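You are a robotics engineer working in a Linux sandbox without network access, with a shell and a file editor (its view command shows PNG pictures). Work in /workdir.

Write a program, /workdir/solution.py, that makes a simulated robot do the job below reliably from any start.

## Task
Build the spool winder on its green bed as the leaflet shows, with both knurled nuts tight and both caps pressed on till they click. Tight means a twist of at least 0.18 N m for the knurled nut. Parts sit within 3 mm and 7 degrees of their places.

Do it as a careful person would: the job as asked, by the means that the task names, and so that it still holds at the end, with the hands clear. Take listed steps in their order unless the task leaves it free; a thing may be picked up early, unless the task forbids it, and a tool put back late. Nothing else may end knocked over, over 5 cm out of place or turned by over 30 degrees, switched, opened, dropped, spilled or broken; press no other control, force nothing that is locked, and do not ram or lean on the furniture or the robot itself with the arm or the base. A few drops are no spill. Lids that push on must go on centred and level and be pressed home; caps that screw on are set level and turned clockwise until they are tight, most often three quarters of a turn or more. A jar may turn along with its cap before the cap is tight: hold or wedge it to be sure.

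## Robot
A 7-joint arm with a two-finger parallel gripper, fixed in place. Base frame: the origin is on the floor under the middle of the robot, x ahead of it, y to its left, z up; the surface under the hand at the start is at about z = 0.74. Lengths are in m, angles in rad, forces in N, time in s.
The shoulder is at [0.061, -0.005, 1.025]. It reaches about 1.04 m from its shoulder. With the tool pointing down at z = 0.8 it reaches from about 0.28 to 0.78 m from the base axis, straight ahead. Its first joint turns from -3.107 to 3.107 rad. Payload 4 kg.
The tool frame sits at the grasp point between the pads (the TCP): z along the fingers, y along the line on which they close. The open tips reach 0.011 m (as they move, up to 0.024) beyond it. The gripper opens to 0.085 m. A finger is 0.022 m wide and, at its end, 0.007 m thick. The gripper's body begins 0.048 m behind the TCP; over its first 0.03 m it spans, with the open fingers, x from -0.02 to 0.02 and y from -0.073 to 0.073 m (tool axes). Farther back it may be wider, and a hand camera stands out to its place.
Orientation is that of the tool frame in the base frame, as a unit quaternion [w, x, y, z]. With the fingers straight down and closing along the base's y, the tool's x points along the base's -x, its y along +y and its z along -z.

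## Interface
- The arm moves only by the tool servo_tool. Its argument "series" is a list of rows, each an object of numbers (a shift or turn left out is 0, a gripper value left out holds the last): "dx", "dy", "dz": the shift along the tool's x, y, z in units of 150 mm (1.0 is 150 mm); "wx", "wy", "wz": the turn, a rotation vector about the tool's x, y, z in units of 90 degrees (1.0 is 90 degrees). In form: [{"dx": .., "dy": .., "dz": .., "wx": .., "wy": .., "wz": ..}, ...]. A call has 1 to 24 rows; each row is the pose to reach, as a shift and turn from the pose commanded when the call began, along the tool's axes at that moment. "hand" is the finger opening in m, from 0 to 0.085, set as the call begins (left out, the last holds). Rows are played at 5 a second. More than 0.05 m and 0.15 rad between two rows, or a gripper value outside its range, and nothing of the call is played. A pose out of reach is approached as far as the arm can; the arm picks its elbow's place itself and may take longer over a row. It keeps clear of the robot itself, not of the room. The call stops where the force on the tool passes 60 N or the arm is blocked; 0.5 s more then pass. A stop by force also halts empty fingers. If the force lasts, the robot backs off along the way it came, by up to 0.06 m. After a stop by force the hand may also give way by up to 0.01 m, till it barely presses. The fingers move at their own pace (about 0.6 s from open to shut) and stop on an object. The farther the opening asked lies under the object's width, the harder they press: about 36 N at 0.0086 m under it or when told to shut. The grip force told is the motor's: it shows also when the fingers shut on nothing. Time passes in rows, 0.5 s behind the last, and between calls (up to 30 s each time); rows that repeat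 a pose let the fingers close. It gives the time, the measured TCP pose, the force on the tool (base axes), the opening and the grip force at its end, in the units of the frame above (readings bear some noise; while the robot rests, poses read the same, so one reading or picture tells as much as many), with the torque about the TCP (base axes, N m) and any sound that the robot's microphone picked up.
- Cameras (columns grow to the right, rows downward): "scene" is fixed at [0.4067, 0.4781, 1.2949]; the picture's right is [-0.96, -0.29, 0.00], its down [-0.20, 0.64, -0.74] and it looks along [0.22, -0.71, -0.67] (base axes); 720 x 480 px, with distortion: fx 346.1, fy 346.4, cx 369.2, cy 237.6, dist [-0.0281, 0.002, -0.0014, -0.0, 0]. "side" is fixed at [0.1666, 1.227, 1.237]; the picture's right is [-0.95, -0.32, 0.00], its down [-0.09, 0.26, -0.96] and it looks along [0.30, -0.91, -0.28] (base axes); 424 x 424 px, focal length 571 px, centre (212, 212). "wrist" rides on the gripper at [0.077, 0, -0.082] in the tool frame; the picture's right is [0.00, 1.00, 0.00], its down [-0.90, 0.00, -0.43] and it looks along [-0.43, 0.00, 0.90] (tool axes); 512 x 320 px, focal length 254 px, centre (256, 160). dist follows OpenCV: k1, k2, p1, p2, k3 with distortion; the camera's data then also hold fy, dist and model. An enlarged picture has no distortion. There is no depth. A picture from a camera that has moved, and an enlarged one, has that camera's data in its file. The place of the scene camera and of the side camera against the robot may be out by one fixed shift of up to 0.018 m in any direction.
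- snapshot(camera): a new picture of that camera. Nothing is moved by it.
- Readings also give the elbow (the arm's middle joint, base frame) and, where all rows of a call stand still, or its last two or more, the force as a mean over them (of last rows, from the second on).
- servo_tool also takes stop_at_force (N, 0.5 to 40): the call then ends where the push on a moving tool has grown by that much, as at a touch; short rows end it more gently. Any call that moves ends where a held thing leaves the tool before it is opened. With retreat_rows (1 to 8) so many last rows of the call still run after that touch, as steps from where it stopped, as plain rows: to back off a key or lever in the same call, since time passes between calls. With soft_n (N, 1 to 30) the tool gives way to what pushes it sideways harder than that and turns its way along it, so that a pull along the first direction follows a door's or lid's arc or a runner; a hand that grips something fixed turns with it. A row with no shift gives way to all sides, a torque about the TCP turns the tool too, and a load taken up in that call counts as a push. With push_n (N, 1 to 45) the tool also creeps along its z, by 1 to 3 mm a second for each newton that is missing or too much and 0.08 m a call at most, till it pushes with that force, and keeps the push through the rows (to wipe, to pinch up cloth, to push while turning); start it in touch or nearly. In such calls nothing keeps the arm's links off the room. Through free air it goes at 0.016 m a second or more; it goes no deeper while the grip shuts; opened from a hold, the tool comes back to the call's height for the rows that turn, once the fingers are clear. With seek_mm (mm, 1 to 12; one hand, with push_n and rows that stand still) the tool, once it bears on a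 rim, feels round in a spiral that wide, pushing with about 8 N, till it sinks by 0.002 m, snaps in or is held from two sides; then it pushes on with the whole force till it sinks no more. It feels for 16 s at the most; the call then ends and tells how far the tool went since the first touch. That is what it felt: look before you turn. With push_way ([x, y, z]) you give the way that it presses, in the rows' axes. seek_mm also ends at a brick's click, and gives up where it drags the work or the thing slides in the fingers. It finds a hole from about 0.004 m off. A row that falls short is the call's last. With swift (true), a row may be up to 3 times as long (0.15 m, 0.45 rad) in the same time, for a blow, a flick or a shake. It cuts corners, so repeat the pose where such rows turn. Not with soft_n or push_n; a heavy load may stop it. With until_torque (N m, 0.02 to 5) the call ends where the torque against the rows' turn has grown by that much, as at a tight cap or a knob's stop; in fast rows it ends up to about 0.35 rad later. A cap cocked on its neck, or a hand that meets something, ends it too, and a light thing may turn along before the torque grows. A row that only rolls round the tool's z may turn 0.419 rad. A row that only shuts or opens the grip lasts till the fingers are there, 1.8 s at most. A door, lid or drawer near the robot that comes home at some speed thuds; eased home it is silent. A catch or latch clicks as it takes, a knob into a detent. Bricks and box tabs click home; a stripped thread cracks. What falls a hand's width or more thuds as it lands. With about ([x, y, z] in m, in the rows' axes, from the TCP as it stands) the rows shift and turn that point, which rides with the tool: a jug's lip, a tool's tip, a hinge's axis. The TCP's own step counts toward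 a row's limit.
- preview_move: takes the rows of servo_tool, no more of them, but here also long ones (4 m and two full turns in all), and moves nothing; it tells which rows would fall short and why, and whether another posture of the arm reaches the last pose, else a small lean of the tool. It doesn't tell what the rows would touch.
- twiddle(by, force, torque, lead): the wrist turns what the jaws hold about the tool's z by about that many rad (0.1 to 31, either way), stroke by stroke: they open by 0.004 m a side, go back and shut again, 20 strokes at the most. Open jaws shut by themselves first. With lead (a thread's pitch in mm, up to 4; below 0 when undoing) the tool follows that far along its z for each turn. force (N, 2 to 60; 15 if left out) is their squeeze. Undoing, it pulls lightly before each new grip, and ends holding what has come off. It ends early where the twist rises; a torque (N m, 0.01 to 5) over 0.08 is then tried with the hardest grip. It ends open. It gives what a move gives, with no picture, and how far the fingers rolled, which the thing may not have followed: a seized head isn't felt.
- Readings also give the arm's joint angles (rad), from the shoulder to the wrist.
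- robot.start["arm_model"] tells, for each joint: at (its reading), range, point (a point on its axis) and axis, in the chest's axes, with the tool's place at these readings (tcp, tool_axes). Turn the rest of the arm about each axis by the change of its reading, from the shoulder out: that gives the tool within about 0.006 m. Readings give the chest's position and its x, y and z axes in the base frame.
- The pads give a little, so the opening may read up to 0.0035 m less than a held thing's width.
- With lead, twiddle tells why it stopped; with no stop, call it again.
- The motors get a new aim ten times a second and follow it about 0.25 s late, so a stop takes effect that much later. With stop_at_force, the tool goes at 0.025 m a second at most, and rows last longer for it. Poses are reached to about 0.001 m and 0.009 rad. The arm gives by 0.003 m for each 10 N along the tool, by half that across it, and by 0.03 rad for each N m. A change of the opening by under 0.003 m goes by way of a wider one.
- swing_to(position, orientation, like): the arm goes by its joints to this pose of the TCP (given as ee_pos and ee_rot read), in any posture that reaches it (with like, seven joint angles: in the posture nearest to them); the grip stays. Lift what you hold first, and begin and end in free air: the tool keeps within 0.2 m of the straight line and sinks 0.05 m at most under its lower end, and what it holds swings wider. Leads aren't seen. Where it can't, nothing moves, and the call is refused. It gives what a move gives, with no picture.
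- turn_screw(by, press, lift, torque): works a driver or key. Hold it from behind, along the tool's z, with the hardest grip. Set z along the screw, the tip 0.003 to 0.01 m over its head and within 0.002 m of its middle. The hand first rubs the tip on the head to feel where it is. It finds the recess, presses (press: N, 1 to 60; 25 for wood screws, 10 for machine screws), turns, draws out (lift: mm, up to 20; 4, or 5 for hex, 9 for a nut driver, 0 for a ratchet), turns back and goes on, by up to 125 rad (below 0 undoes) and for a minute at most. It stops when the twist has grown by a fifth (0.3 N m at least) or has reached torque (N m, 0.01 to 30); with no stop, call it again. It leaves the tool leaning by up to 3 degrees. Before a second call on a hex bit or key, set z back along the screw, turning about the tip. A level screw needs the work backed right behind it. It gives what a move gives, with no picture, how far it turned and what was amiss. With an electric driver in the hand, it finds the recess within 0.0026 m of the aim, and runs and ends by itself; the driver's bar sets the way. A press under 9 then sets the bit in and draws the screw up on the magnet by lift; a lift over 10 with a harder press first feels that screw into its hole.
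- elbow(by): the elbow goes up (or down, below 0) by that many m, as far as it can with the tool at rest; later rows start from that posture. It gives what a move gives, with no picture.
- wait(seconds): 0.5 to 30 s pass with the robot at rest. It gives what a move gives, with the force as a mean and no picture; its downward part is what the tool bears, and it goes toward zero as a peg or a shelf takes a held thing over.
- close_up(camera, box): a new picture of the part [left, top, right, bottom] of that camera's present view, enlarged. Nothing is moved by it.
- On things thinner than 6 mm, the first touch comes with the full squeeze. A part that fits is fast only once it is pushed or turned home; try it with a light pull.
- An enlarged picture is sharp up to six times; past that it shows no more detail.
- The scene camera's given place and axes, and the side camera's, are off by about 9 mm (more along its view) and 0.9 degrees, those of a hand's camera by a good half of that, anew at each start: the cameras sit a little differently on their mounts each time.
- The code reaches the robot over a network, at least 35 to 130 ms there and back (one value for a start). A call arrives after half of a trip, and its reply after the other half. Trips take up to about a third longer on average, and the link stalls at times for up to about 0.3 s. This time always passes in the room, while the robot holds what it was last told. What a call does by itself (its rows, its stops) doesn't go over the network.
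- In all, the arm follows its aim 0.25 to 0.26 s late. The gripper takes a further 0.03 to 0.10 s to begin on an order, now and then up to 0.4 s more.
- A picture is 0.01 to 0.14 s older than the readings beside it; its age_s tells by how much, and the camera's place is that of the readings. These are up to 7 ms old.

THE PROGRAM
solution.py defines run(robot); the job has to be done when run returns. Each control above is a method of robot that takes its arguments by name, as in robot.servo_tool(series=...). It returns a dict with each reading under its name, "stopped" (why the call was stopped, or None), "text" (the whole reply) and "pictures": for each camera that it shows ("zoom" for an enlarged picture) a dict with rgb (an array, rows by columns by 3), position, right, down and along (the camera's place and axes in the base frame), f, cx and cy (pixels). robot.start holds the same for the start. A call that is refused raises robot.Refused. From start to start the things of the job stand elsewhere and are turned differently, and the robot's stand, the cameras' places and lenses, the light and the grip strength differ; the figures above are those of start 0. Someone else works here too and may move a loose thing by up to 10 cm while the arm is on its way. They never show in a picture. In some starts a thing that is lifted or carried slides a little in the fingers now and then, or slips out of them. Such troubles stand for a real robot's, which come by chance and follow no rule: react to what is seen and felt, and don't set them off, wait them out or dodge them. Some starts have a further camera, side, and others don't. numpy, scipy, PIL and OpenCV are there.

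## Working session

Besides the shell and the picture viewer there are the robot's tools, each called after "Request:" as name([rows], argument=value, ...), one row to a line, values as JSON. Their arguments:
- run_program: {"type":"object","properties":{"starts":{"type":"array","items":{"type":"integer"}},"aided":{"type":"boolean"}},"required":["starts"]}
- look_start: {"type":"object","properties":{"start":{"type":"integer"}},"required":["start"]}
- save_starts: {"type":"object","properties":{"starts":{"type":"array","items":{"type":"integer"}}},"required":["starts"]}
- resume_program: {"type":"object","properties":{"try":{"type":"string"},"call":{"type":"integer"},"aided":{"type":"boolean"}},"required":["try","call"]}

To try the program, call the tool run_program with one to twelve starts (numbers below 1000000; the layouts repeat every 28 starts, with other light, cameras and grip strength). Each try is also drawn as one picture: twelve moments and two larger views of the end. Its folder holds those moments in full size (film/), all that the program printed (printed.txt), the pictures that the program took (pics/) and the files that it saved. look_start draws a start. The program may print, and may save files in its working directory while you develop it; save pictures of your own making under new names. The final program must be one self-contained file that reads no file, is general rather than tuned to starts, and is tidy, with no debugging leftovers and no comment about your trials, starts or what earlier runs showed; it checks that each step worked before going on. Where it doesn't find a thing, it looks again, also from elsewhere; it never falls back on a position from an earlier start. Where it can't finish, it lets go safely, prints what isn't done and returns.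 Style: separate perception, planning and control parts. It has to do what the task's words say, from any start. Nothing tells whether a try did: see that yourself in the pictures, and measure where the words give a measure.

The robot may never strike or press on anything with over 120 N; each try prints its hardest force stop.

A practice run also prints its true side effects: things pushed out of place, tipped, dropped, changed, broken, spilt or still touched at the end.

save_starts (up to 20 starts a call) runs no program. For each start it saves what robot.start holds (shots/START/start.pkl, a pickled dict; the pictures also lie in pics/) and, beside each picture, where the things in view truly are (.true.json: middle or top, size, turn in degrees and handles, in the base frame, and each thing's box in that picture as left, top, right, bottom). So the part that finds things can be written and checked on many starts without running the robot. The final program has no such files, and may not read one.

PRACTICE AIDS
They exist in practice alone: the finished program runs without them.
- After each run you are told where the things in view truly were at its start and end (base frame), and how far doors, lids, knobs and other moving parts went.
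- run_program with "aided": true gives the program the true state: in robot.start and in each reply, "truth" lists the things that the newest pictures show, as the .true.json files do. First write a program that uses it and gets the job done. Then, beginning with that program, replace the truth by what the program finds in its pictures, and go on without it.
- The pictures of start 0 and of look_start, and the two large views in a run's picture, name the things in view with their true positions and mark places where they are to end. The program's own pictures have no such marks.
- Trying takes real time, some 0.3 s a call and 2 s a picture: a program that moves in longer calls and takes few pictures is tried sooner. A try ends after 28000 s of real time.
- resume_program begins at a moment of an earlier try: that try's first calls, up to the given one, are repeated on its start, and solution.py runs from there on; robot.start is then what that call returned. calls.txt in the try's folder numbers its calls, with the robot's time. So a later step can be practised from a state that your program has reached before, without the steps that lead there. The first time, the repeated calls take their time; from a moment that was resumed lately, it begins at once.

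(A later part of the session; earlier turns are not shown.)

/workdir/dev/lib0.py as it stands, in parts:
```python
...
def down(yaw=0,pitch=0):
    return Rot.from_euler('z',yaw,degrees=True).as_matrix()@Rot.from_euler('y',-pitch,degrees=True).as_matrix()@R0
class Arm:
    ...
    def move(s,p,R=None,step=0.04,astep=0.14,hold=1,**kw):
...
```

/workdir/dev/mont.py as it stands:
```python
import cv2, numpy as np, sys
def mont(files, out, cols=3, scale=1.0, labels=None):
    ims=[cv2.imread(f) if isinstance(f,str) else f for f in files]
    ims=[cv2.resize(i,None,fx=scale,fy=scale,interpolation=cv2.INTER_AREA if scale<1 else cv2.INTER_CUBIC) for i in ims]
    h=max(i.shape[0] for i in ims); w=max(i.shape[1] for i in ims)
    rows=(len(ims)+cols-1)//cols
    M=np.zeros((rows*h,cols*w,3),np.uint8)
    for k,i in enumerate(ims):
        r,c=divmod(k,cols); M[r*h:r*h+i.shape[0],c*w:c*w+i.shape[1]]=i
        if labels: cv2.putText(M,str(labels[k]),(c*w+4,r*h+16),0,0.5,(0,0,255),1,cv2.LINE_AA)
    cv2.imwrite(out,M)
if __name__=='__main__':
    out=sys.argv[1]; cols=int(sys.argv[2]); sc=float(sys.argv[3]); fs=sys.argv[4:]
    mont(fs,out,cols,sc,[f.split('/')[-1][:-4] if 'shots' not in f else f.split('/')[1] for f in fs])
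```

```bash
cd /workdir; ls runs/003_start0 runs/003_start0/pics; cat runs/003_start0/printed.txt | head -30; cat runs/003_start0/calls.txt
```

```text
runs/003_start0:
calls.txt
film
film.png
pics
printed.txt
solution.py

runs/003_start0/pics:
000_scene.json
000_scene.png
000_side.json
000_side.png
000_wrist.json
000_wrist.png
002_wrist.json
002_wrist.png
003_zoom.json
003_zoom.png
004_zoom.json
004_zoom.png
005_zoom.json
005_zoom.png
006_zoom.json
006_zoom.png
007_zoom.json
007_zoom.png
008_zoom.json
008_zoom.png
009_zoom.json
009_zoom.png
010_zoom.json
010_zoom.png
clock: 2.0
ee_pos: [0.6598, 0.0608, 1.0203]
ee_rot: [0.216, 0.0, 0.976, 0.001]
ft_force: [0.4, -0.2, -0.4]
moment: [0.01, -0.02, 0.02]
grip_width: 0.085
grip_force: 0.1
joint angles: [0.518, 0.471, 0.609, 1.496, -0.349, 0.831, -2.979]
elbow: [0.2307, 0.0892, 1.3959]
joints allow a turn about the tool's z of: [0.524, -6.283]
chest position: [0.0002, 0.0001, 1.0249]
chest axes: [[1.0, 0.0001, 0.0], [-0.0001, 1.0, 0.0], [0.0, 0.0, 1.0]]
dict_keys(['stopped', 'text', 'clock', 'ee_pos', 'ee_rot', 'ft_force', 'moment', 'grip_width', 'grip_force', 'joint angles', 'elbow', "joints allow a turn about the tool's z of", 'chest position', 'chest axes', 'pictures']) dict_keys([])
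taken
3.20 times; it has an f, cx and cy of its own
{'position': array([0.5556, 0.0607, 1.0618]), 'right': array([-0.0015,  1.    ,  0.0021]), 'down': array([ 6.353e-01, -7.000e-04,  7.723e-01]), 'along': array([ 0.7723,  0.0026, -0.6353]), 'f': 813.0, 'cx': 499.2, 'cy': 320.0, 'age_s': 0.032, 'rgb': (320, 512, 3)}
3.20 times; it has an f, cx and cy of its own
{'position': array([0.5556, 0.0607, 1.0618]), 'right': array([-0.0015,  1.    ,  0.0022]), 'down': array([ 6.353e-01, -7.000e-04,  7.723e-01]), 'along': array([ 0.7723,  0.0026, -0.6353]), 'f': 813.0, 'cx': 19.2, 'cy': 320.0, 'age_s': 0.049, 'rgb': (320, 512, 3)}
3.20 times; it has an f, cx and cy of its own
{'position': array([0.5556, 0.0606, 1.0618]), 'right': array([-0.0015,  1.    ,  0.0022]), 'down': array([ 0.6353, -0.0008,  0.7723]), 'along': array([ 0.7723,  0.0026, -0.6353]), 'f': 813.0, 'cx': 499.2, 'cy': 64.0, 'age_s': 0.042, 'rgb': (320, 512, 3)}
3.20 times; it has an f, cx and cy of its own
{'position': array([0.5556, 0.0606, 1.0618]), 'right': array([-0.0015,  1.    ,  0.0022]), 'down': array([ 0.6352, -0.0008,  0.7724]), 'along': array([ 0.7724,  0.0026, -0.6352]), 'f': 813.0, 'cx': 19.2, 'cy': 64.0, 'age_s': 0.048, 'rgb': (320, 512, 3)}
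2.67 times; it has an f, cx and cy of its own
{'position': array([0.5556, 0.0606, 1.0618]), 'right': array([-0.0015,  1.    ,  0.0023]), 'down': array([ 0.6352, -0.0008,  0.7724]), 'along': array([ 0.7724,  0.0026, -0.6352]), 'f': 677.5, 'cx': 258.7, 'cy': 426.7, 'age_s': 0.021, 'rgb': (320, 512, 3)}
{'position': array([0.5556, 0.0606, 1.0618]), 'right': array([-0.0014,  1.    ,  0.0023]), 'down': array([ 0.6351, -0.0008,  0.7724]), 'along': array([ 0.7724,  0.0026, -0.6351]), 'f': 254.1, 'cx': 256.0, 'cy': 160.0, 'age_s': 0.038, 'rgb': (320, 512, 3)}
{'position': array([0.5556, 0.0606, 1.0618]), 'right': array([-0.0014,  1.    ,  0.0023]), 'down': array([ 0.6351, -0.0009,  0.7725]), 'along': array([ 0.7725,  0.0026, -0.6351]), 'f': 2032.5, 'cx': 544.0, 'cy': 480.0, 'age_s': 0.021, 'rgb': (320, 512, 3)}
{'position': array([0.4067, 0.4781, 1.2949]), 'right': array([-0.9565, -0.2918,  0.    ]), 'down': array([-0.1955,  0.6407, -0.7425]), 'along': array([ 0.2167, -0.7102, -0.6699]), 'f': 620.0, 'cx': 699.4, 'cy': 253.6, 'age_s': 0.103, 'rgb': (482, 720, 3)}
1 2.0 s servo_tool
2 2.0 s snapshot
3 2.1 s close_up
4 2.1 s close_up
5 2.2 s close_up
6 2.2 s close_up
7 2.3 s close_up
8 2.3 s close_up
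9 2.4 s close_up
10 2.4 s close_up
```

View /workdir/runs/003_start0/pics/002_wrist.png

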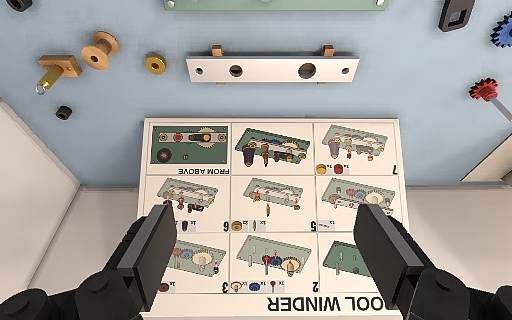

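View /workdir/runs/003_start0/pics/010_zoom.png

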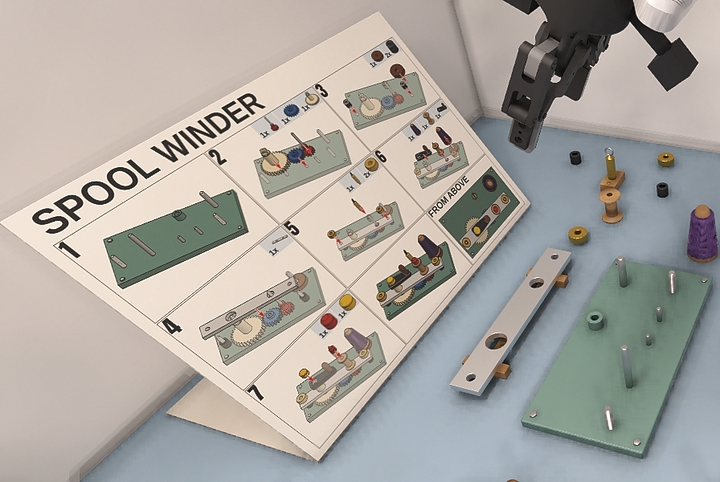

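```bash
cd /workdir; cat >> dev/lib0.py <<'EOF'
def proj(c,P):
    d=np.asarray(P,float)-c['position']; z=d@c['along']
    return np.stack([c['cx']+c['f']*(d@c['right'])/z, c['cy']+c['f']*(d@c['down'])/z],-1)
CAM=np.array([0.077,0,-0.082]); CAL=np.array([-0.431,0,0.902]); CDN=np.array([-0.902,0,-0.431])
def wcam(a):
    return dict(position=a.p+a.R@CAM,along=a.R@CAL,down=a.R@CDN,right=a.R@np.array([0,1.,0]),f=254.1,cx=256,cy=160)
def zoom(a,P,half):
    c=wcam(a); u,v=proj(c,P); z=(np.array(P)-c['position'])@c['along']; h=half*254.1/z
    box=[u-h*1.6,v-h,u+h*1.6,v+h]
    box=[max(0,box[0]),max(0,box[1]),min(512,box[2]),min(320,box[3])]
    return a.r.close_up(camera='wrist',box=[int(round(b)) for b in box])
def look(a,P,R,dist,v=110):
    d=CAL+CDN*(v-160)/254.1; d/=np.linalg.norm(d)
    return a.move(np.array(P)-R@d*dist-R@CAM,R,hold=2)
EOF
cat dev/lib0.py > solution.py; cat >> solution.py <<'EOF'
def run(robot):
    a=Arm(robot)
    b=np.array([0.835,0.085,0.74]); t=np.array([1.027,0.085,1.005])
    for fr in (0.72,0.435,0.155):
        for y in (0.135,0,-0.135):
            P=b+(t-b)*fr+[0,y,0]
            look(a,P,down(0,40),0.30)
            zoom(a,P,0.047)
EOF
```

```text
(no output)
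```

Request:
run_program(starts=[0])

```text
start 0: the program ran to its end; ended at 20 s after 18 calls; force stops 0; side effects: none; picture: runs/004_start0/film.png
truly, at the start (base frame, m): large gear middle [0.447, 0.252, 0.767], turned 79.0 degrees; medium gear middle [0.69, 0.376, 0.748], turned 100.0 degrees; spindle gear middle [0.778, 0.397, 0.777], turned -119.0 degrees; gear bridge middle [0.74, 0.08, 0.756], turned -90.0 degrees; spacer middle [0.82, -0.246, 0.748], turned -139.0 degrees; spacer middle [0.661, -0.203, 0.748], turned -145.0 degrees; crank handle middle [0.656, 0.287, 0.76], turned -164.0 degrees; bare spool middle [0.712, -0.133, 0.76], turned 40.0 degrees; thread guide middle [0.74, -0.205, 0.774], turned -90.0 degrees; cone disc middle [0.45, -0.155, 0.745], turned 163.0 degrees; silk cone middle [0.569, -0.098, 0.777], turned -95.0 degrees; knurled nut middle [0.736, -0.075, 0.747], turned -165.0 degrees; knurled nut middle [0.682, -0.28, 0.747], turned 139.0 degrees; crank cap middle [0.527, -0.258, 0.747], turned 165.0 degrees; spool cap middle [0.482, -0.063, 0.747], turned -40.0 degrees
truly, at the end (base frame, m): large gear middle [0.447, 0.252, 0.767], turned 79.0 degrees; medium gear middle [0.69, 0.376, 0.748], turned 100.0 degrees; spindle gear middle [0.778, 0.397, 0.777], turned -119.0 degrees; gear bridge middle [0.74, 0.08, 0.756], turned -90.0 degrees; spacer middle [0.82, -0.246, 0.748], turned -139.0 degrees; spacer middle [0.661, -0.203, 0.748], turned -145.0 degrees; crank handle middle [0.656, 0.287, 0.76], turned -164.0 degrees; bare spool middle [0.712, -0.133, 0.76], turned 40.0 degrees; thread guide middle [0.74, -0.205, 0.774], turned -90.0 degrees; cone disc middle [0.45, -0.155, 0.745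], turned 163.0 degrees; silk cone middle [0.569, -0.098, 0.777], turned -95.0 degrees; knurled nut middle [0.736, -0.075, 0.747], turned -165.0 degrees; knurled nut middle [0.682, -0.28, 0.747], turned 139.0 degrees; crank cap middle [0.527, -0.258, 0.747], turned 165.0 degrees; spool cap middle [0.482, -0.063, 0.747], turned -40.0 degrees; spool winder leaflet middle [0.931, 0.085, 0.873], turned -90.0 degrees
```

```bash
cd /workdir; python3 - <<'EOF'
import cv2,glob,sys
sys.path.insert(0,'dev')
from mont import mont
fs=sorted(glob.glob('runs/004_start0/pics/*zoom.png'))
ims=[cv2.rotate(cv2.imread(f),cv2.ROTATE_180) for f in fs]
mont(ims[:4],'pics/leaf1.png',2,1.8); mont(ims[4:8],'pics/leaf2.png',2,1.8); mont(ims[8:],'pics/leaf3.png',1,1.8)
EOF
```

```text
(no output)
```

View /workdir/pics/leaf1.png

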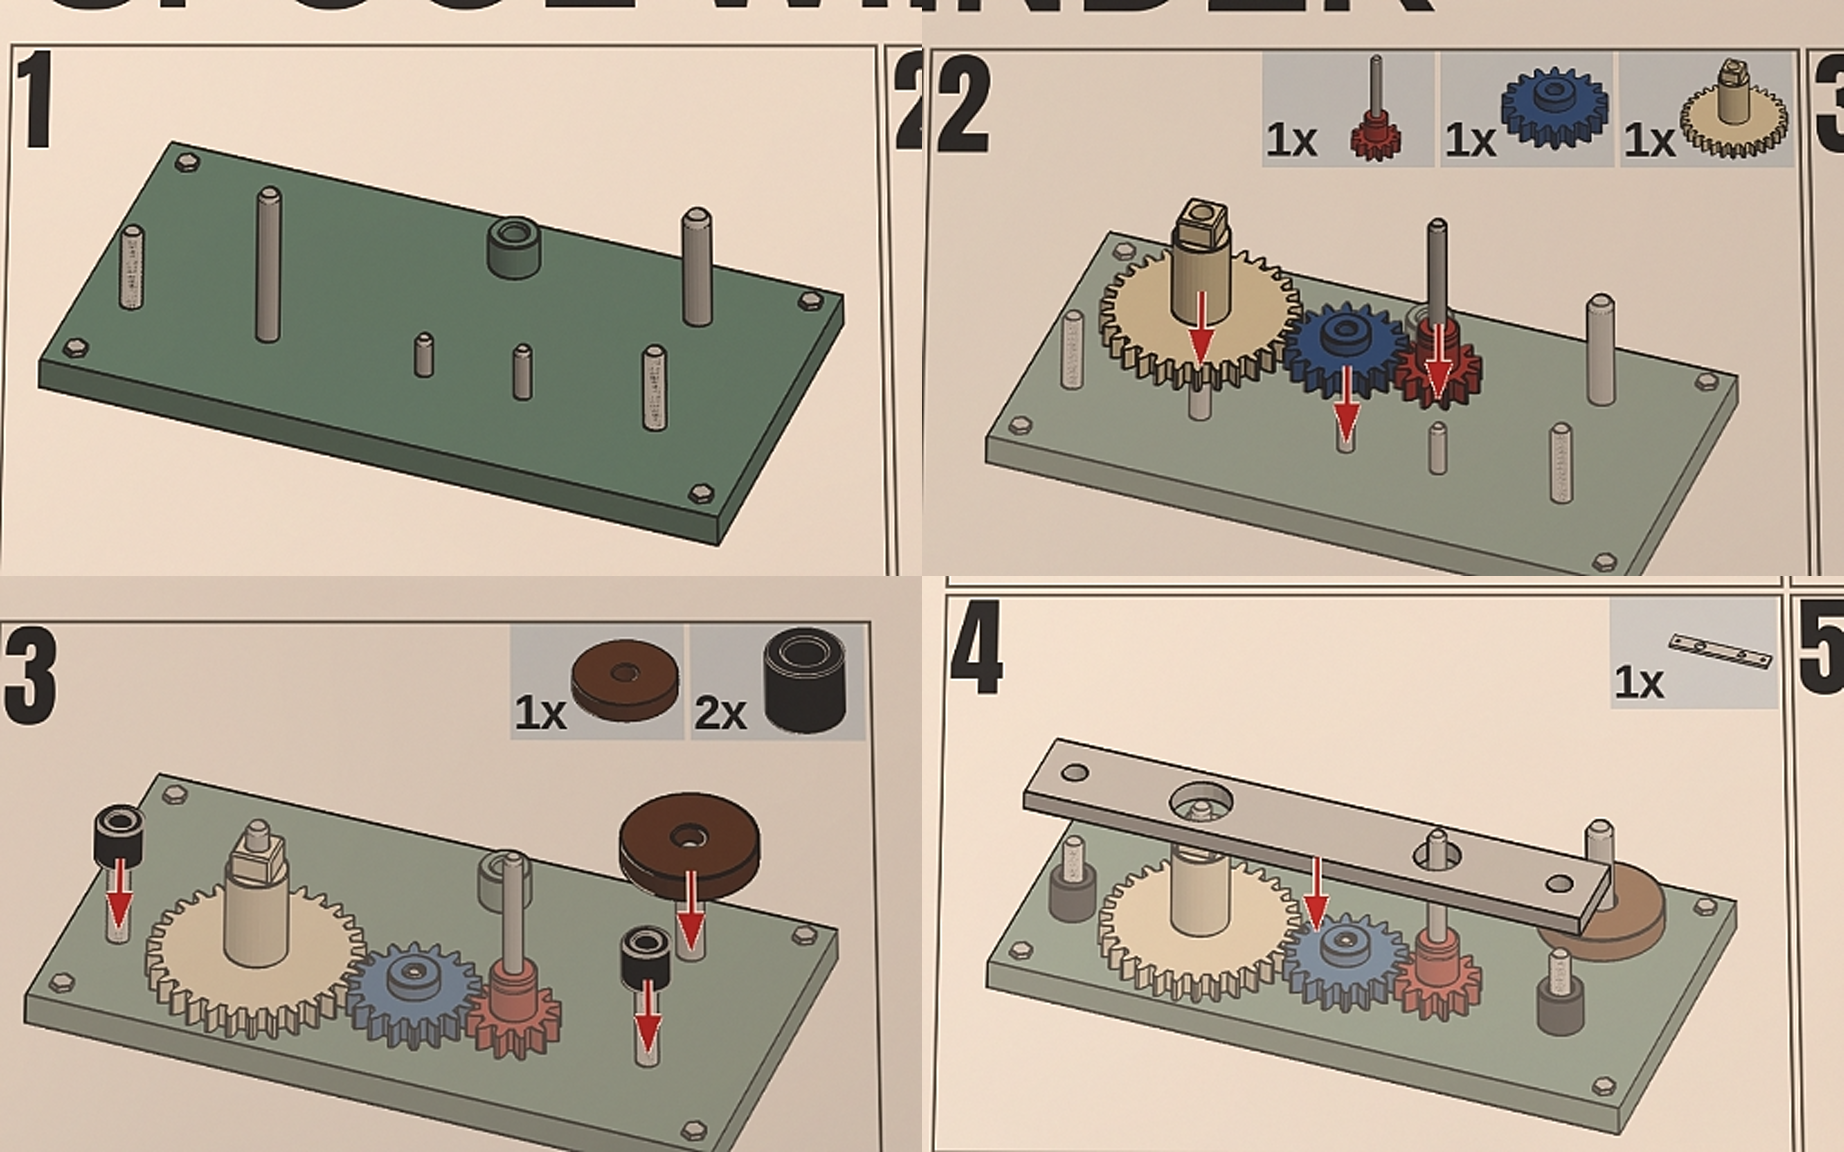

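View /workdir/pics/leaf2.png

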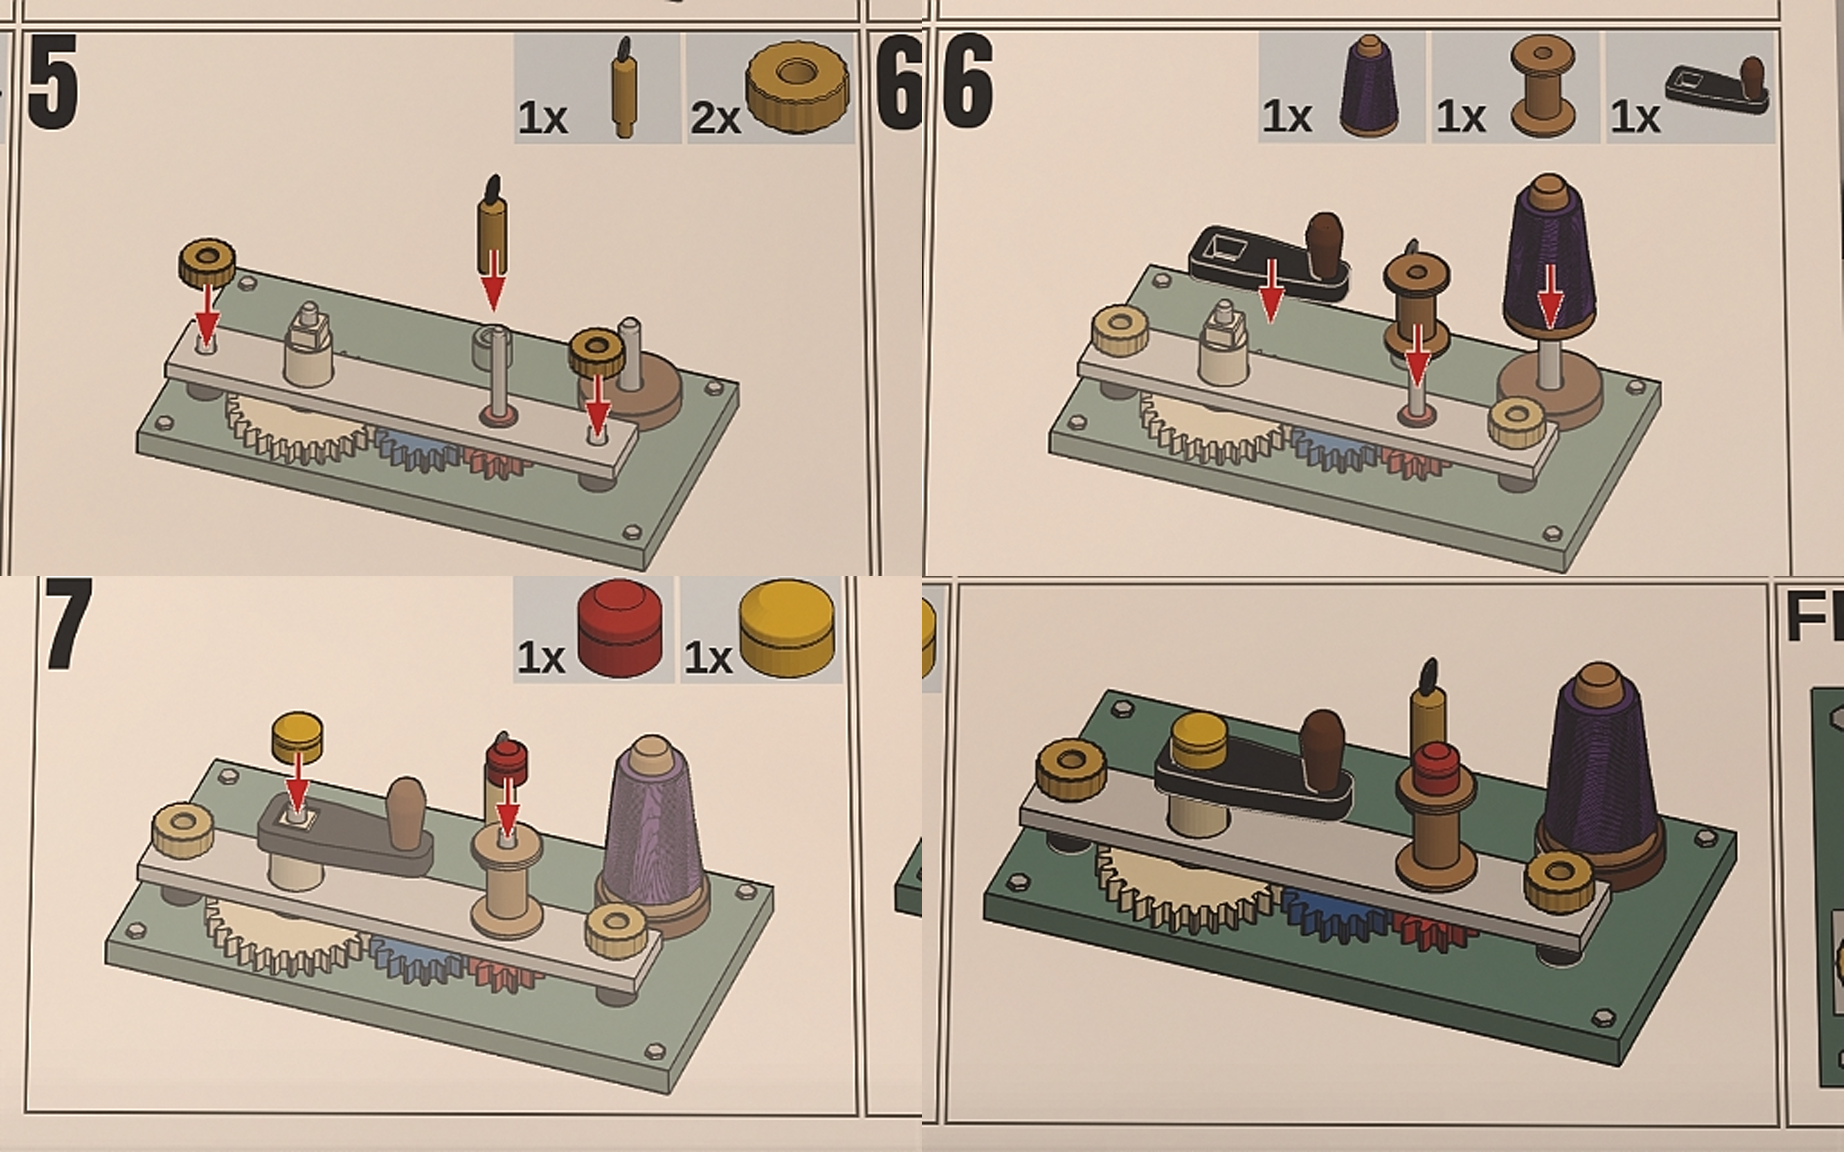

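View /workdir/pics/leaf3.png

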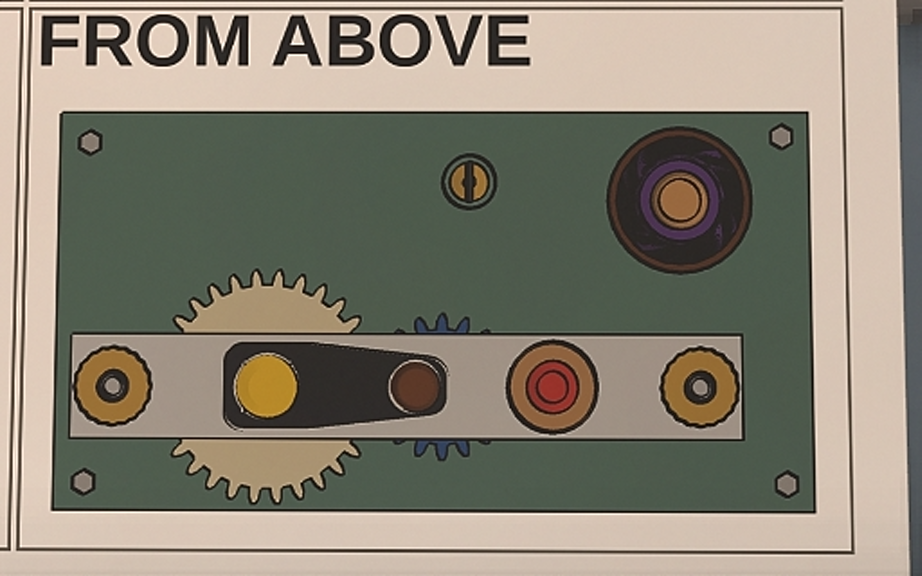

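```bash
cd /workdir; cat dev/lib0.py > solution.py; cat >> solution.py <<'EOF'
def run(robot):
    a=Arm(robot); D=[]
    def rec(tag,r):
        pic=list(r['pictures'].values())[0]; D.append(dict(tag=tag,pic=pic,p=r.get('ee_pos'),q=r.get('ee_rot'),cp=a.p.copy(),cR=a.R.copy(),last={k:v for k,v in a.last.items() if k!='pictures'}))
    T=[t for t in robot.start['truth']]
    print(T)
    C=np.array([0.61,0.075,0.752])
    for yaw,pitch,dist in ((0,-25,0.26),(0,0,0.26),(0,20,0.30),(45,0,0.28),(90,0,0.3),(90,20,0.3),(135,0,0.28),(180,0,0.26),(180,25,0.26),(225,0,0.28),(270,0,0.3)):
        r=look(a,C,down(yaw,pitch),dist,v=120); print(yaw,pitch,r['ee_pos'],a.p.round(4),r['joint angles'],r["joints allow a turn about the tool's z of"])
        rec(('bed',yaw,pitch,'full'),robot.snapshot(camera='wrist'))
        for dy in (-0.085,0,0.085):
            rec(('bed',yaw,pitch,dy),zoom(a,C+[0,dy,0.01],0.055))
    a.move(a.p+[0,0,0.05],down(135)); a.move(a.p,down(0))
    for t in T:
        P=np.array(t['centre']); az=np.degrees(np.arctan2(P[1],P[0]))
        if 'leaflet' in t['name']: continue
        for pitch,dist in ((30,0.26),(-10,0.22)):
            if pitch<0 and np.hypot(*P[:2])>0.76: pitch=5
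            r=look(a,P,down(az,pitch),dist,v=120); print(t['name'],r['ee_pos'],a.p.round(4))
            rec((t['name'],t['centre'],pitch),zoom(a,P,max(0.02,0.62*max(t['size'])) if 'bridge' not in t['name'] else 0.08))
    pickle.dump(D,open('geo0.pkl','wb'))
EOF
```

```text
(no output)
```

Request:
run_program(starts=[0], aided=true)

```text
start 0: the program crashed; ended at 112 s after 115 calls; force stops 0; side effects: none; picture: runs/005_start0/film.png
truly, at the start (base frame, m): large gear middle [0.447, 0.252, 0.767], turned 79.0 degrees; medium gear middle [0.69, 0.376, 0.748], turned 100.0 degrees; spindle gear middle [0.778, 0.397, 0.777], turned -119.0 degrees; gear bridge middle [0.74, 0.08, 0.756], turned -90.0 degrees; spacer middle [0.82, -0.246, 0.748], turned -139.0 degrees; spacer middle [0.661, -0.203, 0.748], turned -145.0 degrees; crank handle middle [0.656, 0.287, 0.76], turned -164.0 degrees; bare spool middle [0.712, -0.133, 0.76], turned 40.0 degrees; thread guide middle [0.74, -0.205, 0.774], turned -90.0 degrees; cone disc middle [0.45, -0.155, 0.745], turned 163.0 degrees; silk cone middle [0.569, -0.098, 0.777], turned -95.0 degrees; knurled nut middle [0.736, -0.075, 0.747], turned -165.0 degrees; knurled nut middle [0.682, -0.28, 0.747], turned 139.0 degrees; crank cap middle [0.527, -0.258, 0.747], turned 165.0 degrees; spool cap middle [0.482, -0.063, 0.747], turned -40.0 degrees
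truly, at the end (base frame, m): large gear middle [0.447, 0.252, 0.767], turned 79.0 degrees; medium gear middle [0.69, 0.376, 0.748], turned 100.0 degrees; spindle gear middle [0.778, 0.397, 0.777], turned -119.0 degrees; gear bridge middle [0.74, 0.08, 0.756], turned -90.0 degrees; spacer middle [0.82, -0.246, 0.748], turned -139.0 degrees; spacer middle [0.661, -0.203, 0.748], turned -145.0 degrees; crank handle middle [0.656, 0.287, 0.76], turned -164.0 degrees; bare spool middle [0.712, -0.133, 0.76], turned 40.0 degrees; thread guide middle [0.74, -0.205, 0.774], turned -90.0 degrees; cone disc middle [0.45, -0.155, 0.745], turned 163.0 degrees; silk cone middle [0.569, -0.098, 0.777], turned -95.0 degrees; knurled nut middle [0.736, -0.075, 0.747], turned -165.0 degrees; knurled nut middle [0.682, -0.28, 0.747], turned 139.0 degrees; crank cap middle [0.527, -0.258, 0.747], turned 165.0 degrees; spool cap middle [0.482, -0.063, 0.747], turned -40.0 degrees
now the measured one
spacer [0.7291, -0.2683, 0.8913] [ 0.7291 -0.2683  0.8913]
spacer [0.5804, -0.1838, 0.8948] [ 0.5834 -0.1792  0.8941]
spacer [0.688, -0.2139, 0.8727] [ 0.6957 -0.2137  0.8724]
crank handle [0.5603, 0.2513, 0.9106] [0.5816 0.2545 0.9061]
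crank handle [0.6629, 0.2984, 0.8906] [0.6893 0.3016 0.8844]
bare spool [0.6158, -0.1231, 0.8998] [ 0.6322 -0.1181  0.9061]
bare spool [0.7269, -0.1391, 0.8839] [ 0.7477 -0.1397  0.8844]
thread guide [0.6387, -0.1849, 0.9113] [ 0.6617 -0.1833  0.9201]
thread guide [0.7218, -0.2054, 0.9005] [ 0.7428 -0.2058  0.9036]
cone disc [0.4077, -0.1488, 0.8647] [ 0.3732 -0.1286  0.8911]
cone disc [0.5208, -0.1819, 0.8437] [ 0.4843 -0.1668  0.8694]
silk cone [0.5202, -0.1007, 0.9013] [ 0.489  -0.0842  0.9231]
silk cone [0.6369, -0.1151, 0.8819] [ 0.6048 -0.1042  0.9014]
knurled nut [0.6866, -0.0755, 0.8763] [ 0.6552 -0.0668  0.8931]
knurled nut [0.7754, -0.0813, 0.8629] [ 0.7721 -0.0787  0.8714]
knurled nut [0.614, -0.2565, 0.8484] [ 0.6069 -0.2492  0.8931]
STOP stopped in row 3: the arm was blocked; the commanded pose is now the measured one
knurled nut [0.658, -0.27, 0.8541] [ 0.658  -0.27    0.8541]
crank cap [0.4535, -0.2247, 0.8922] [ 0.4541 -0.2223  0.8931]
STOP stopped in row 7: the arm was blocked; the commanded pose is now the measured one
crank cap [0.5546, -0.2658, 0.874] [ 0.5546 -0.2658  0.874 ]
STOP stopped in row 1: the arm was blocked (upper arm on something outside); the commanded pose is now the measured one
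spool cap [0.5618, -0.2604, 0.8875] [ 0.5618 -0.2604  0.8875]
Traceback (most recent call last):
  File "solution.py", line 60, in run
    rec((t['name'],t['centre'],pitch),zoom(a,P,max(0.02,0.62*max(t['size'])) if 'bridge' not in t['name'] else 0.08))
                                      ~~~~^^^^^^^^^^^^^^^^^^^^^^^^^^^^^^^^^^^^^^^^^^^^^^^^^^^^^^^^^^^^^^^^^^^^^^^^^^
  File "solution.py", line 37, in zoom
    return a.r.close_up(camera='wrist',box=[int(round(b)) for b in box])
           ~~~~~~~~~~~~^^^^^^^^^^^^^^^^^^^^^^^^^^^^^^^^^^^^^^^^^^^^^^^^^
Refused: -25 is not a number from 0 to 320
```

```bash
cd /workdir; tail -n +2 runs/005_start0/printed.txt | cut -c1-220 | head -40
```

```text
0 -25 [0.6502, 0.0425, 0.9348] [0.6831 0.075  0.9023] [0.173, 1.161, 0.745, 0.363, -0.651, 2.047, -3.061] [0.0, -6.283]
0 0 [0.5775, 0.043, 0.9441] [0.6127 0.075  0.9192] [0.653, 0.661, 0.974, 1.527, -0.604, 1.175, -2.726] [0.698, -6.283]
0 20 [0.4956, 0.0424, 0.9597] [0.5316 0.075  0.9421] [1.246, 0.422, 1.484, 2.14, -0.848, 0.663, -2.395] [0.873, -6.283]
45 0 [0.5717, 0.0399, 0.9624] [0.6079 0.0729 0.9383] [0.689, 0.658, 1.058, 1.517, -0.625, 1.236, -1.911] [1.396, -6.283]
90 0 [0.5723, 0.0338, 0.9829] [0.61   0.0663 0.9575] [0.59, 0.564, 0.864, 1.478, -0.466, 1.213, -1.243] [2.269, -5.585]
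90 20 [0.5737, -0.0361, 0.9667] [ 0.61   -0.0034  0.9421] [0.138, 0.618, 0.719, 1.456, -0.756, 1.377, -0.834] [2.443, -5.236]
135 0 [0.576, 0.041, 0.9631] [0.6121 0.0729 0.9383] [0.492, 0.552, 0.665, 1.491, -0.372, 1.134, -0.557] [2.967, -4.712]
180 0 [0.5728, 0.0424, 0.9439] [0.6073 0.075  0.9192] [0.382, 0.531, 0.469, 1.539, -0.274, 1.042, 0.148] [3.84, -4.014]
180 25 [0.6438, 0.0424, 0.9354] [0.6782 0.075  0.9047] [0.115, 1.105, 0.291, 0.433, -0.258, 1.967, 0.002] [3.142, -3.142]
225 0 [0.5752, 0.0442, 0.9633] [0.6121 0.0771 0.9383] [0.176, 0.496, 0.14, 1.48, -0.07, 1.08, 0.759] [4.538, -3.142]
270 0 [0.5721, 0.0509, 0.9821] [0.61   0.0837 0.9575] [0.065, 0.473, -0.058, 1.454, 0.04, 1.122, 1.44] [5.411, -2.443]
large gear [0.367, 0.1652, 0.928] [0.3763 0.2121 0.9131]
large gear [0.4726, 0.2174, 0.9108] [0.4786 0.2698 0.8914]
medium gear [0.6152, 0.2773, 0.9176] [0.6187 0.3371 0.8941]
medium gear [0.692, 0.3139, 0.9037] [0.6925 0.3774 0.8776]
spindle gear [0.7024, 0.2971, 0.9499] [0.7057 0.3601 0.9231]
spindle gear [0.7568, 0.3222, 0.9404] [0.7806 0.3983 0.9066]
gear bridge [0.6237, 0.0025, 0.902] [0.6593 0.0713 0.9021]
gear bridge [0.7423, 0.0088, 0.898] [0.7761 0.0839 0.8804]
spacer [0.6997, -0.2743, 0.895] [ 0.7422 -0.2227  0.8941]
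STOP stopped in row 4: the arm was blocked (hand on something outside); the commanded pose is now the measured one
spacer [0.7291, -0.2683, 0.8913] [ 0.7291 -0.2683  0.8913]
spacer [0.5804, -0.1838, 0.8948] [ 0.5834 -0.1792  0.8941]
spacer [0.688, -0.2139, 0.8727] [ 0.6957 -0.2137  0.8724]
crank handle [0.5603, 0.2513, 0.9106] [0.5816 0.2545 0.9061]
crank handle [0.6629, 0.2984, 0.8906] [0.6893 0.3016 0.8844]
bare spool [0.6158, -0.1231, 0.8998] [ 0.6322 -0.1181  0.9061]
bare spool [0.7269, -0.1391, 0.8839] [ 0.7477 -0.1397  0.8844]
thread guide [0.6387, -0.1849, 0.9113] [ 0.6617 -0.1833  0.9201]
thread guide [0.7218, -0.2054, 0.9005] [ 0.7428 -0.2058  0.9036]
cone disc [0.4077, -0.1488, 0.8647] [ 0.3732 -0.1286  0.8911]
cone disc [0.5208, -0.1819, 0.8437] [ 0.4843 -0.1668  0.8694]
silk cone [0.5202, -0.1007, 0.9013] [ 0.489  -0.0842  0.9231]
silk cone [0.6369, -0.1151, 0.8819] [ 0.6048 -0.1042  0.9014]
knurled nut [0.6866, -0.0755, 0.8763] [ 0.6552 -0.0668  0.8931]
knurled nut [0.7754, -0.0813, 0.8629] [ 0.7721 -0.0787  0.8714]
knurled nut [0.614, -0.2565, 0.8484] [ 0.6069 -0.2492  0.8931]
STOP stopped in row 3: the arm was blocked; the commanded pose is now the measured one
knurled nut [0.658, -0.27, 0.8541] [ 0.658  -0.27    0.8541]
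crank cap [0.4535, -0.2247, 0.8922] [ 0.4541 -0.2223  0.8931]
```

View /workdir/runs/005_start0/film.png

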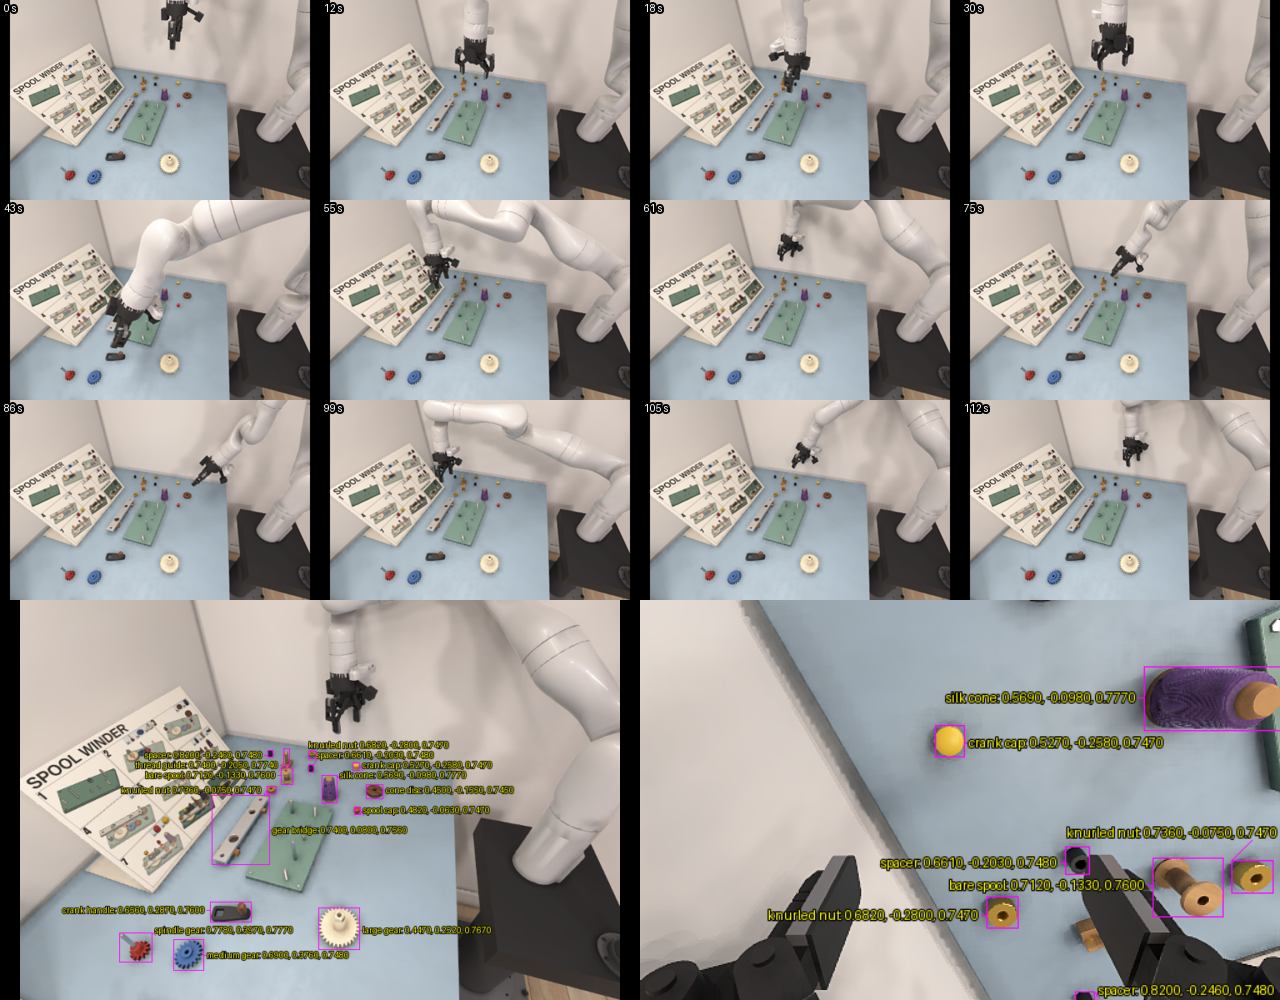

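```bash
cd /workdir; cat >> dev/lib0.py <<'EOF'
class Kin:
    def __init__(s,start):
        m=start['arm_model']; A=np.array(start['chest axes']).T; o=np.array(start['chest position'])
        s.at=np.array(m['at']); s.rng=np.array(m['range']); s.pt=np.array(m['point'])@A.T+o
        s.ax=np.array(m['axis'])@A.T; s.ax/=np.linalg.norm(s.ax,axis=1)[:,None]
        s.tcp=A@np.array(m['tcp'])+o; s.R=A@np.array(m['tool_axes']).T
    def fk(s,q):
        Rs=Rot.from_rotvec(s.ax*(q-s.at)[:,None]).as_matrix()
        R=np.eye(3); t=np.zeros(3); P=[];A=[]
        for i in range(7):
            P.append(R@s.pt[i]+t); A.append(R@s.ax[i])
            t=t+R@(s.pt[i]-Rs[i]@s.pt[i]); R=R@Rs[i]
        return R@s.tcp+t,R@s.R,np.array(P),np.array(A)
    def ik(s,p,R,yaw):
        az=np.arctan2(p[1],p[0]-0.06)
        q=np.array([az,0.6,0,1.4,0,1.1,np.radians(yaw)-np.pi-az])
        free=[0,1,3,4,5,6]
        for _ in range(60):
            pp,RR,P,A=s.fk(q)
            e=np.r_[p-pp,0.3*Rot.from_matrix(R@RR.T).as_rotvec()]
            if np.linalg.norm(e)<1e-4: return q
            J=np.r_[np.cross(A,pp-P).T,0.3*A.T][:,free]
            dq=J.T@np.linalg.solve(J@J.T+1e-4*np.eye(6),e)
            q[free]+=dq*min(1,0.4/np.abs(dq).max()); q=np.clip(q,s.rng[:,0],s.rng[:,1]); q[3]=max(q[3],0.2)
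        return None
EOF
cat > dev/t1.py <<'EOF'
import sys; sys.path.insert(0,'dev')
from lib0 import *
d=pickle.load(open('shots/0/start.pkl','rb')); k=Kin(d)
print(k.fk(np.array([0.382, 0.531, 0.469, 1.539, -0.274, 1.042, 0.148]))[:2])
for z in (0.75,0.8,0.85,0.9,1.0):
  for pitch in (-10,0,10,20,30,40,50):
    best=0
    for r in np.arange(0.6,1.1,0.005):
        if k.ik(np.array([r,0,z]),down(0,pitch)@Rot.from_euler('z',180,degrees=True).as_matrix(),180) is not None: best=r
    lo=1
    for r in np.arange(0.6,0.1,-0.01):
        if k.ik(np.array([r,0,z]),down(0,pitch)@Rot.from_euler('z',180,degrees=True).as_matrix(),180) is not None: lo=r
    print(z,pitch,round(lo,3),round(best,3),end=' | ')
  print()
print(k.ik(np.array([0.6,0.1,0.85]),down(180),180), k.ik(np.array([0.6,0.1,0.85]),down(90),90))
EOF
python3 dev/t1.py
cat > dev/tab2.py <<'EOF'
import json,glob,pickle,numpy as np
import matplotlib
EOF
python3 dev/tab2.py; pip list 2>/dev/null | head -40
```

```text
(array([0.57306583, 0.04275715, 0.94329266]), array([[ 9.95746537e-01, -3.72896931e-04,  9.21356471e-02],
       [-6.73460768e-04, -9.99994684e-01,  3.23084134e-03],
       [ 9.21339813e-02, -3.27920660e-03, -9.95741249e-01]]))
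0.75 -10 0.25 0.735 | 0.75 0 0.31 0.79 | 0.75 10 0.36 0.84 | 0.75 20 0.41 0.895 | 0.75 30 0.46 0.945 | 0.75 40 0.5 0.985 | 0.75 50 0.53 1.02 | 
0.8 -10 0.24 0.73 | 0.8 0 0.29 0.785 | 0.8 10 0.35 0.84 | 0.8 20 0.41 0.89 | 0.8 30 0.46 0.945 | 0.8 40 0.51 0.99 | 0.8 50 0.54 1.025 | 
0.85 -10 0.22 0.725 | 0.85 0 0.27 0.775 | 0.85 10 0.32 0.83 | 0.85 20 0.38 0.885 | 0.85 30 0.44 0.94 | 0.85 40 0.5 0.985 | 0.85 50 0.54 1.025 | 
0.9 -10 0.17 0.715 | 0.9 0 0.22 0.765 | 0.9 10 0.28 0.82 | 0.9 20 0.35 0.875 | 0.9 30 0.46 0.93 | 0.9 40 0.48 0.98 | 0.9 50 0.53 1.025 | 
1.0 -10 0.11 0.68 | 1.0 0 0.11 0.73 | 1.0 10 0.12 0.785 | 1.0 20 0.11 0.845 | 1.0 30 0.11 0.9 | 1.0 40 0.11 0.955 | 1.0 50 0.11 1.005 | 
[ 1.80167680e-01  7.49650862e-01  0.00000000e+00  1.40530999e+00
  1.15985920e-04  9.86568719e-01 -1.80547212e-01] [ 1.80156152e-01  7.49561636e-01  0.00000000e+00  1.40549700e+00
  1.15947962e-04  9.86470989e-01 -1.75133200e+00]Traceback (most recent call last):
  File "/workdir/dev/tab2.py", line 2, in <module>
    import matplotlib
ModuleNotFoundError: No module named 'matplotlib'
```

```bash
cd /workdir; cat > dev/tab2.py <<'EOF'
import json,glob,pickle,numpy as np,cv2
img=np.full((750,1000,3),255,np.uint8)
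col={'large gear':(120,180,200),'medium gear':(255,0,0),'spindle gear':(0,0,255),'spacer':(0,0,0),'crank handle':(90,90,90),'bare spool':(60,140,230),'thread guide':(0,160,0),'cone disc':(20,50,110),'silk cone':(200,0,160),'knurled nut':(0,160,180),'crank cap':(0,230,255),'spool cap':(120,120,255),'gear bridge':(180,180,180),'floss card':(255,255,0),'spool winder leaflet':(255,0,255)}
for s in range(28):
    th={}
    for f in glob.glob(f'shots/{s}/pics/*.true.json'):
        for t in json.load(open(f))['things']:
            th[(t['name'],tuple(t['centre']))]=t
    th=list(th.values())
    g=np.array([t for t in th if t['name']=='thread guide'][0]['centre'])+[0,0.285,0]
    P=[t for t in th if t['name'] not in('gear bridge','floss card','spool winder leaflet')]
    gaps=sorted((round(float(np.hypot(*(np.array(a['centre'])-b['centre'])[:2])-max(a['size'][:2])/2-max(b['size'][:2])/2),3),a['name'],b['name']) for i,a in enumerate(P) for b in P[:i])
    far=[(t['name'],round(float(np.hypot(t['centre'][0]-0.06,t['centre'][1])),2)) for t in P if np.hypot(t['centre'][0]-0.06,t['centre'][1])>0.71]
    print(s,g[:2].round(2),gaps[0],far)
    for t in th:
        c=np.array(t['centre'])-g
        cv2.circle(img,(int(500-c[1]*1000),int(250-c[0]*1000)),int(min(t['size'][:2])*500),col[t['name']],2)
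for v in np.arange(-0.5,0.51,0.1):
    cv2.line(img,(int(500-v*1000),0),(int(500-v*1000),750),(220,220,220),1); cv2.line(img,(0,int(250-v*1000)),(1000,int(250-v*1000)),(220,220,220),1)
cv2.imwrite('pics/lay.png',img)
EOF
python3 dev/tab2.py
```

```text
0 [0.74 0.08] (0.035, 'knurled nut', 'bare spool') [('medium gear', 0.73), ('spindle gear', 0.82), ('spacer', 0.8), ('thread guide', 0.71)]
1 [0.69 0.13] (0.023, 'spool cap', 'spacer') [('medium gear', 0.79), ('crank cap', 0.79)]
2 [ 0.69 -0.17] (0.024, 'crank handle', 'large gear') [('thread guide', 0.78), ('silk cone', 0.72), ('knurled nut', 0.74)]
3 [0.74 0.08] (0.037, 'crank handle', 'spindle gear') [('spindle gear', 0.74), ('spacer', 0.77), ('crank handle', 0.77), ('thread guide', 0.71), ('cone disc', 0.71), ('spool cap', 0.74)]
4 [0.69 0.13] (0.049, 'cone disc', 'thread guide') [('crank handle', 0.74)]
5 [0.74 0.08] (0.03, 'silk cone', 'thread guide') [('thread guide', 0.71), ('silk cone', 0.77), ('knurled nut', 0.73), ('crank cap', 0.76)]
6 [0.74 0.08] (0.039, 'crank handle', 'large gear') [('medium gear', 0.76), ('spacer', 0.73), ('thread guide', 0.71), ('cone disc', 0.83)]
7 [0.74 0.08] (0.032, 'crank handle', 'large gear') [('spindle gear', 0.9), ('thread guide', 0.71), ('crank cap', 0.78), ('spool cap', 0.73)]
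8 [ 0.69 -0.02] (0.051, 'crank cap', 'medium gear') []
9 [ 0.69 -0.17] (0.032, 'thread guide', 'bare spool') [('spacer', 0.91), ('bare spool', 0.76), ('thread guide', 0.78), ('spool cap', 0.79)]
10 [0.69 0.03] (0.034, 'crank handle', 'spindle gear') [('cone disc', 0.81)]
11 [0.69 0.13] (0.021, 'crank handle', 'medium gear') [('spindle gear', 0.78)]
12 [ 0.69 -0.17] (0.042, 'knurled nut', 'thread guide') [('spacer', 0.89), ('bare spool', 0.74), ('thread guide', 0.78), ('knurled nut', 0.78)]
13 [0.74 0.08] (0.032, 'cone disc', 'spacer') [('spacer', 0.73), ('thread guide', 0.71)]
14 [0.74 0.13] (0.03, 'silk cone', 'thread guide') [('spindle gear', 0.84), ('knurled nut', 0.76)]
15 [0.79 0.13] (0.032, 'spindle gear', 'medium gear') [('spindle gear', 0.73), ('thread guide', 0.75), ('cone disc', 0.71), ('crank cap', 0.83)]
16 [0.74 0.08] (0.024, 'thread guide', 'spacer') [('spacer', 0.74), ('crank handle', 0.84), ('bare spool', 0.81), ('thread guide', 0.71)]
17 [ 0.69 -0.17] (0.031, 'silk cone', 'bare spool') [('thread guide', 0.78), ('cone disc', 0.72)]
18 [0.74 0.08] (0.039, 'spacer', 'large gear') [('spacer', 0.78), ('thread guide', 0.71), ('cone disc', 0.76)]
19 [0.69 0.13] (0.027, 'thread guide', 'spacer') [('crank handle', 0.72)]
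20 [0.74 0.03] (0.041, 'crank handle', 'large gear') [('thread guide', 0.73), ('silk cone', 0.72), ('spool cap', 0.76)]
21 [0.74 0.13] (0.023, 'knurled nut', 'crank handle') [('medium gear', 0.78), ('spindle gear', 0.74), ('spacer', 0.86), ('knurled nut', 0.74), ('spool cap', 0.75)]
22 [0.69 0.13] (0.029, 'spool cap', 'large gear') [('spindle gear', 0.72), ('crank handle', 0.8), ('knurled nut', 0.77)]
23 [0.69 0.03] (0.039, 'silk cone', 'spindle gear') [('medium gear', 0.73)]
24 [ 0.69 -0.02] (0.024, 'silk cone', 'crank handle') [('knurled nut', 0.75), ('knurled nut', 0.81)]
25 [0.74 0.03] (0.029, 'crank handle', 'spindle gear') [('thread guide', 0.73), ('silk cone', 0.78), ('knurled nut', 0.71)]
26 [0.74 0.03] (0.032, 'knurled nut', 'bare spool') [('spindle gear', 0.83), ('spacer', 0.72), ('thread guide', 0.73), ('crank cap', 0.74)]
27 [0.74 0.13] (0.024, 'crank cap', 'cone disc') [('spindle gear', 0.72), ('crank handle', 0.72), ('silk cone', 0.84), ('knurled nut', 0.72)]
```

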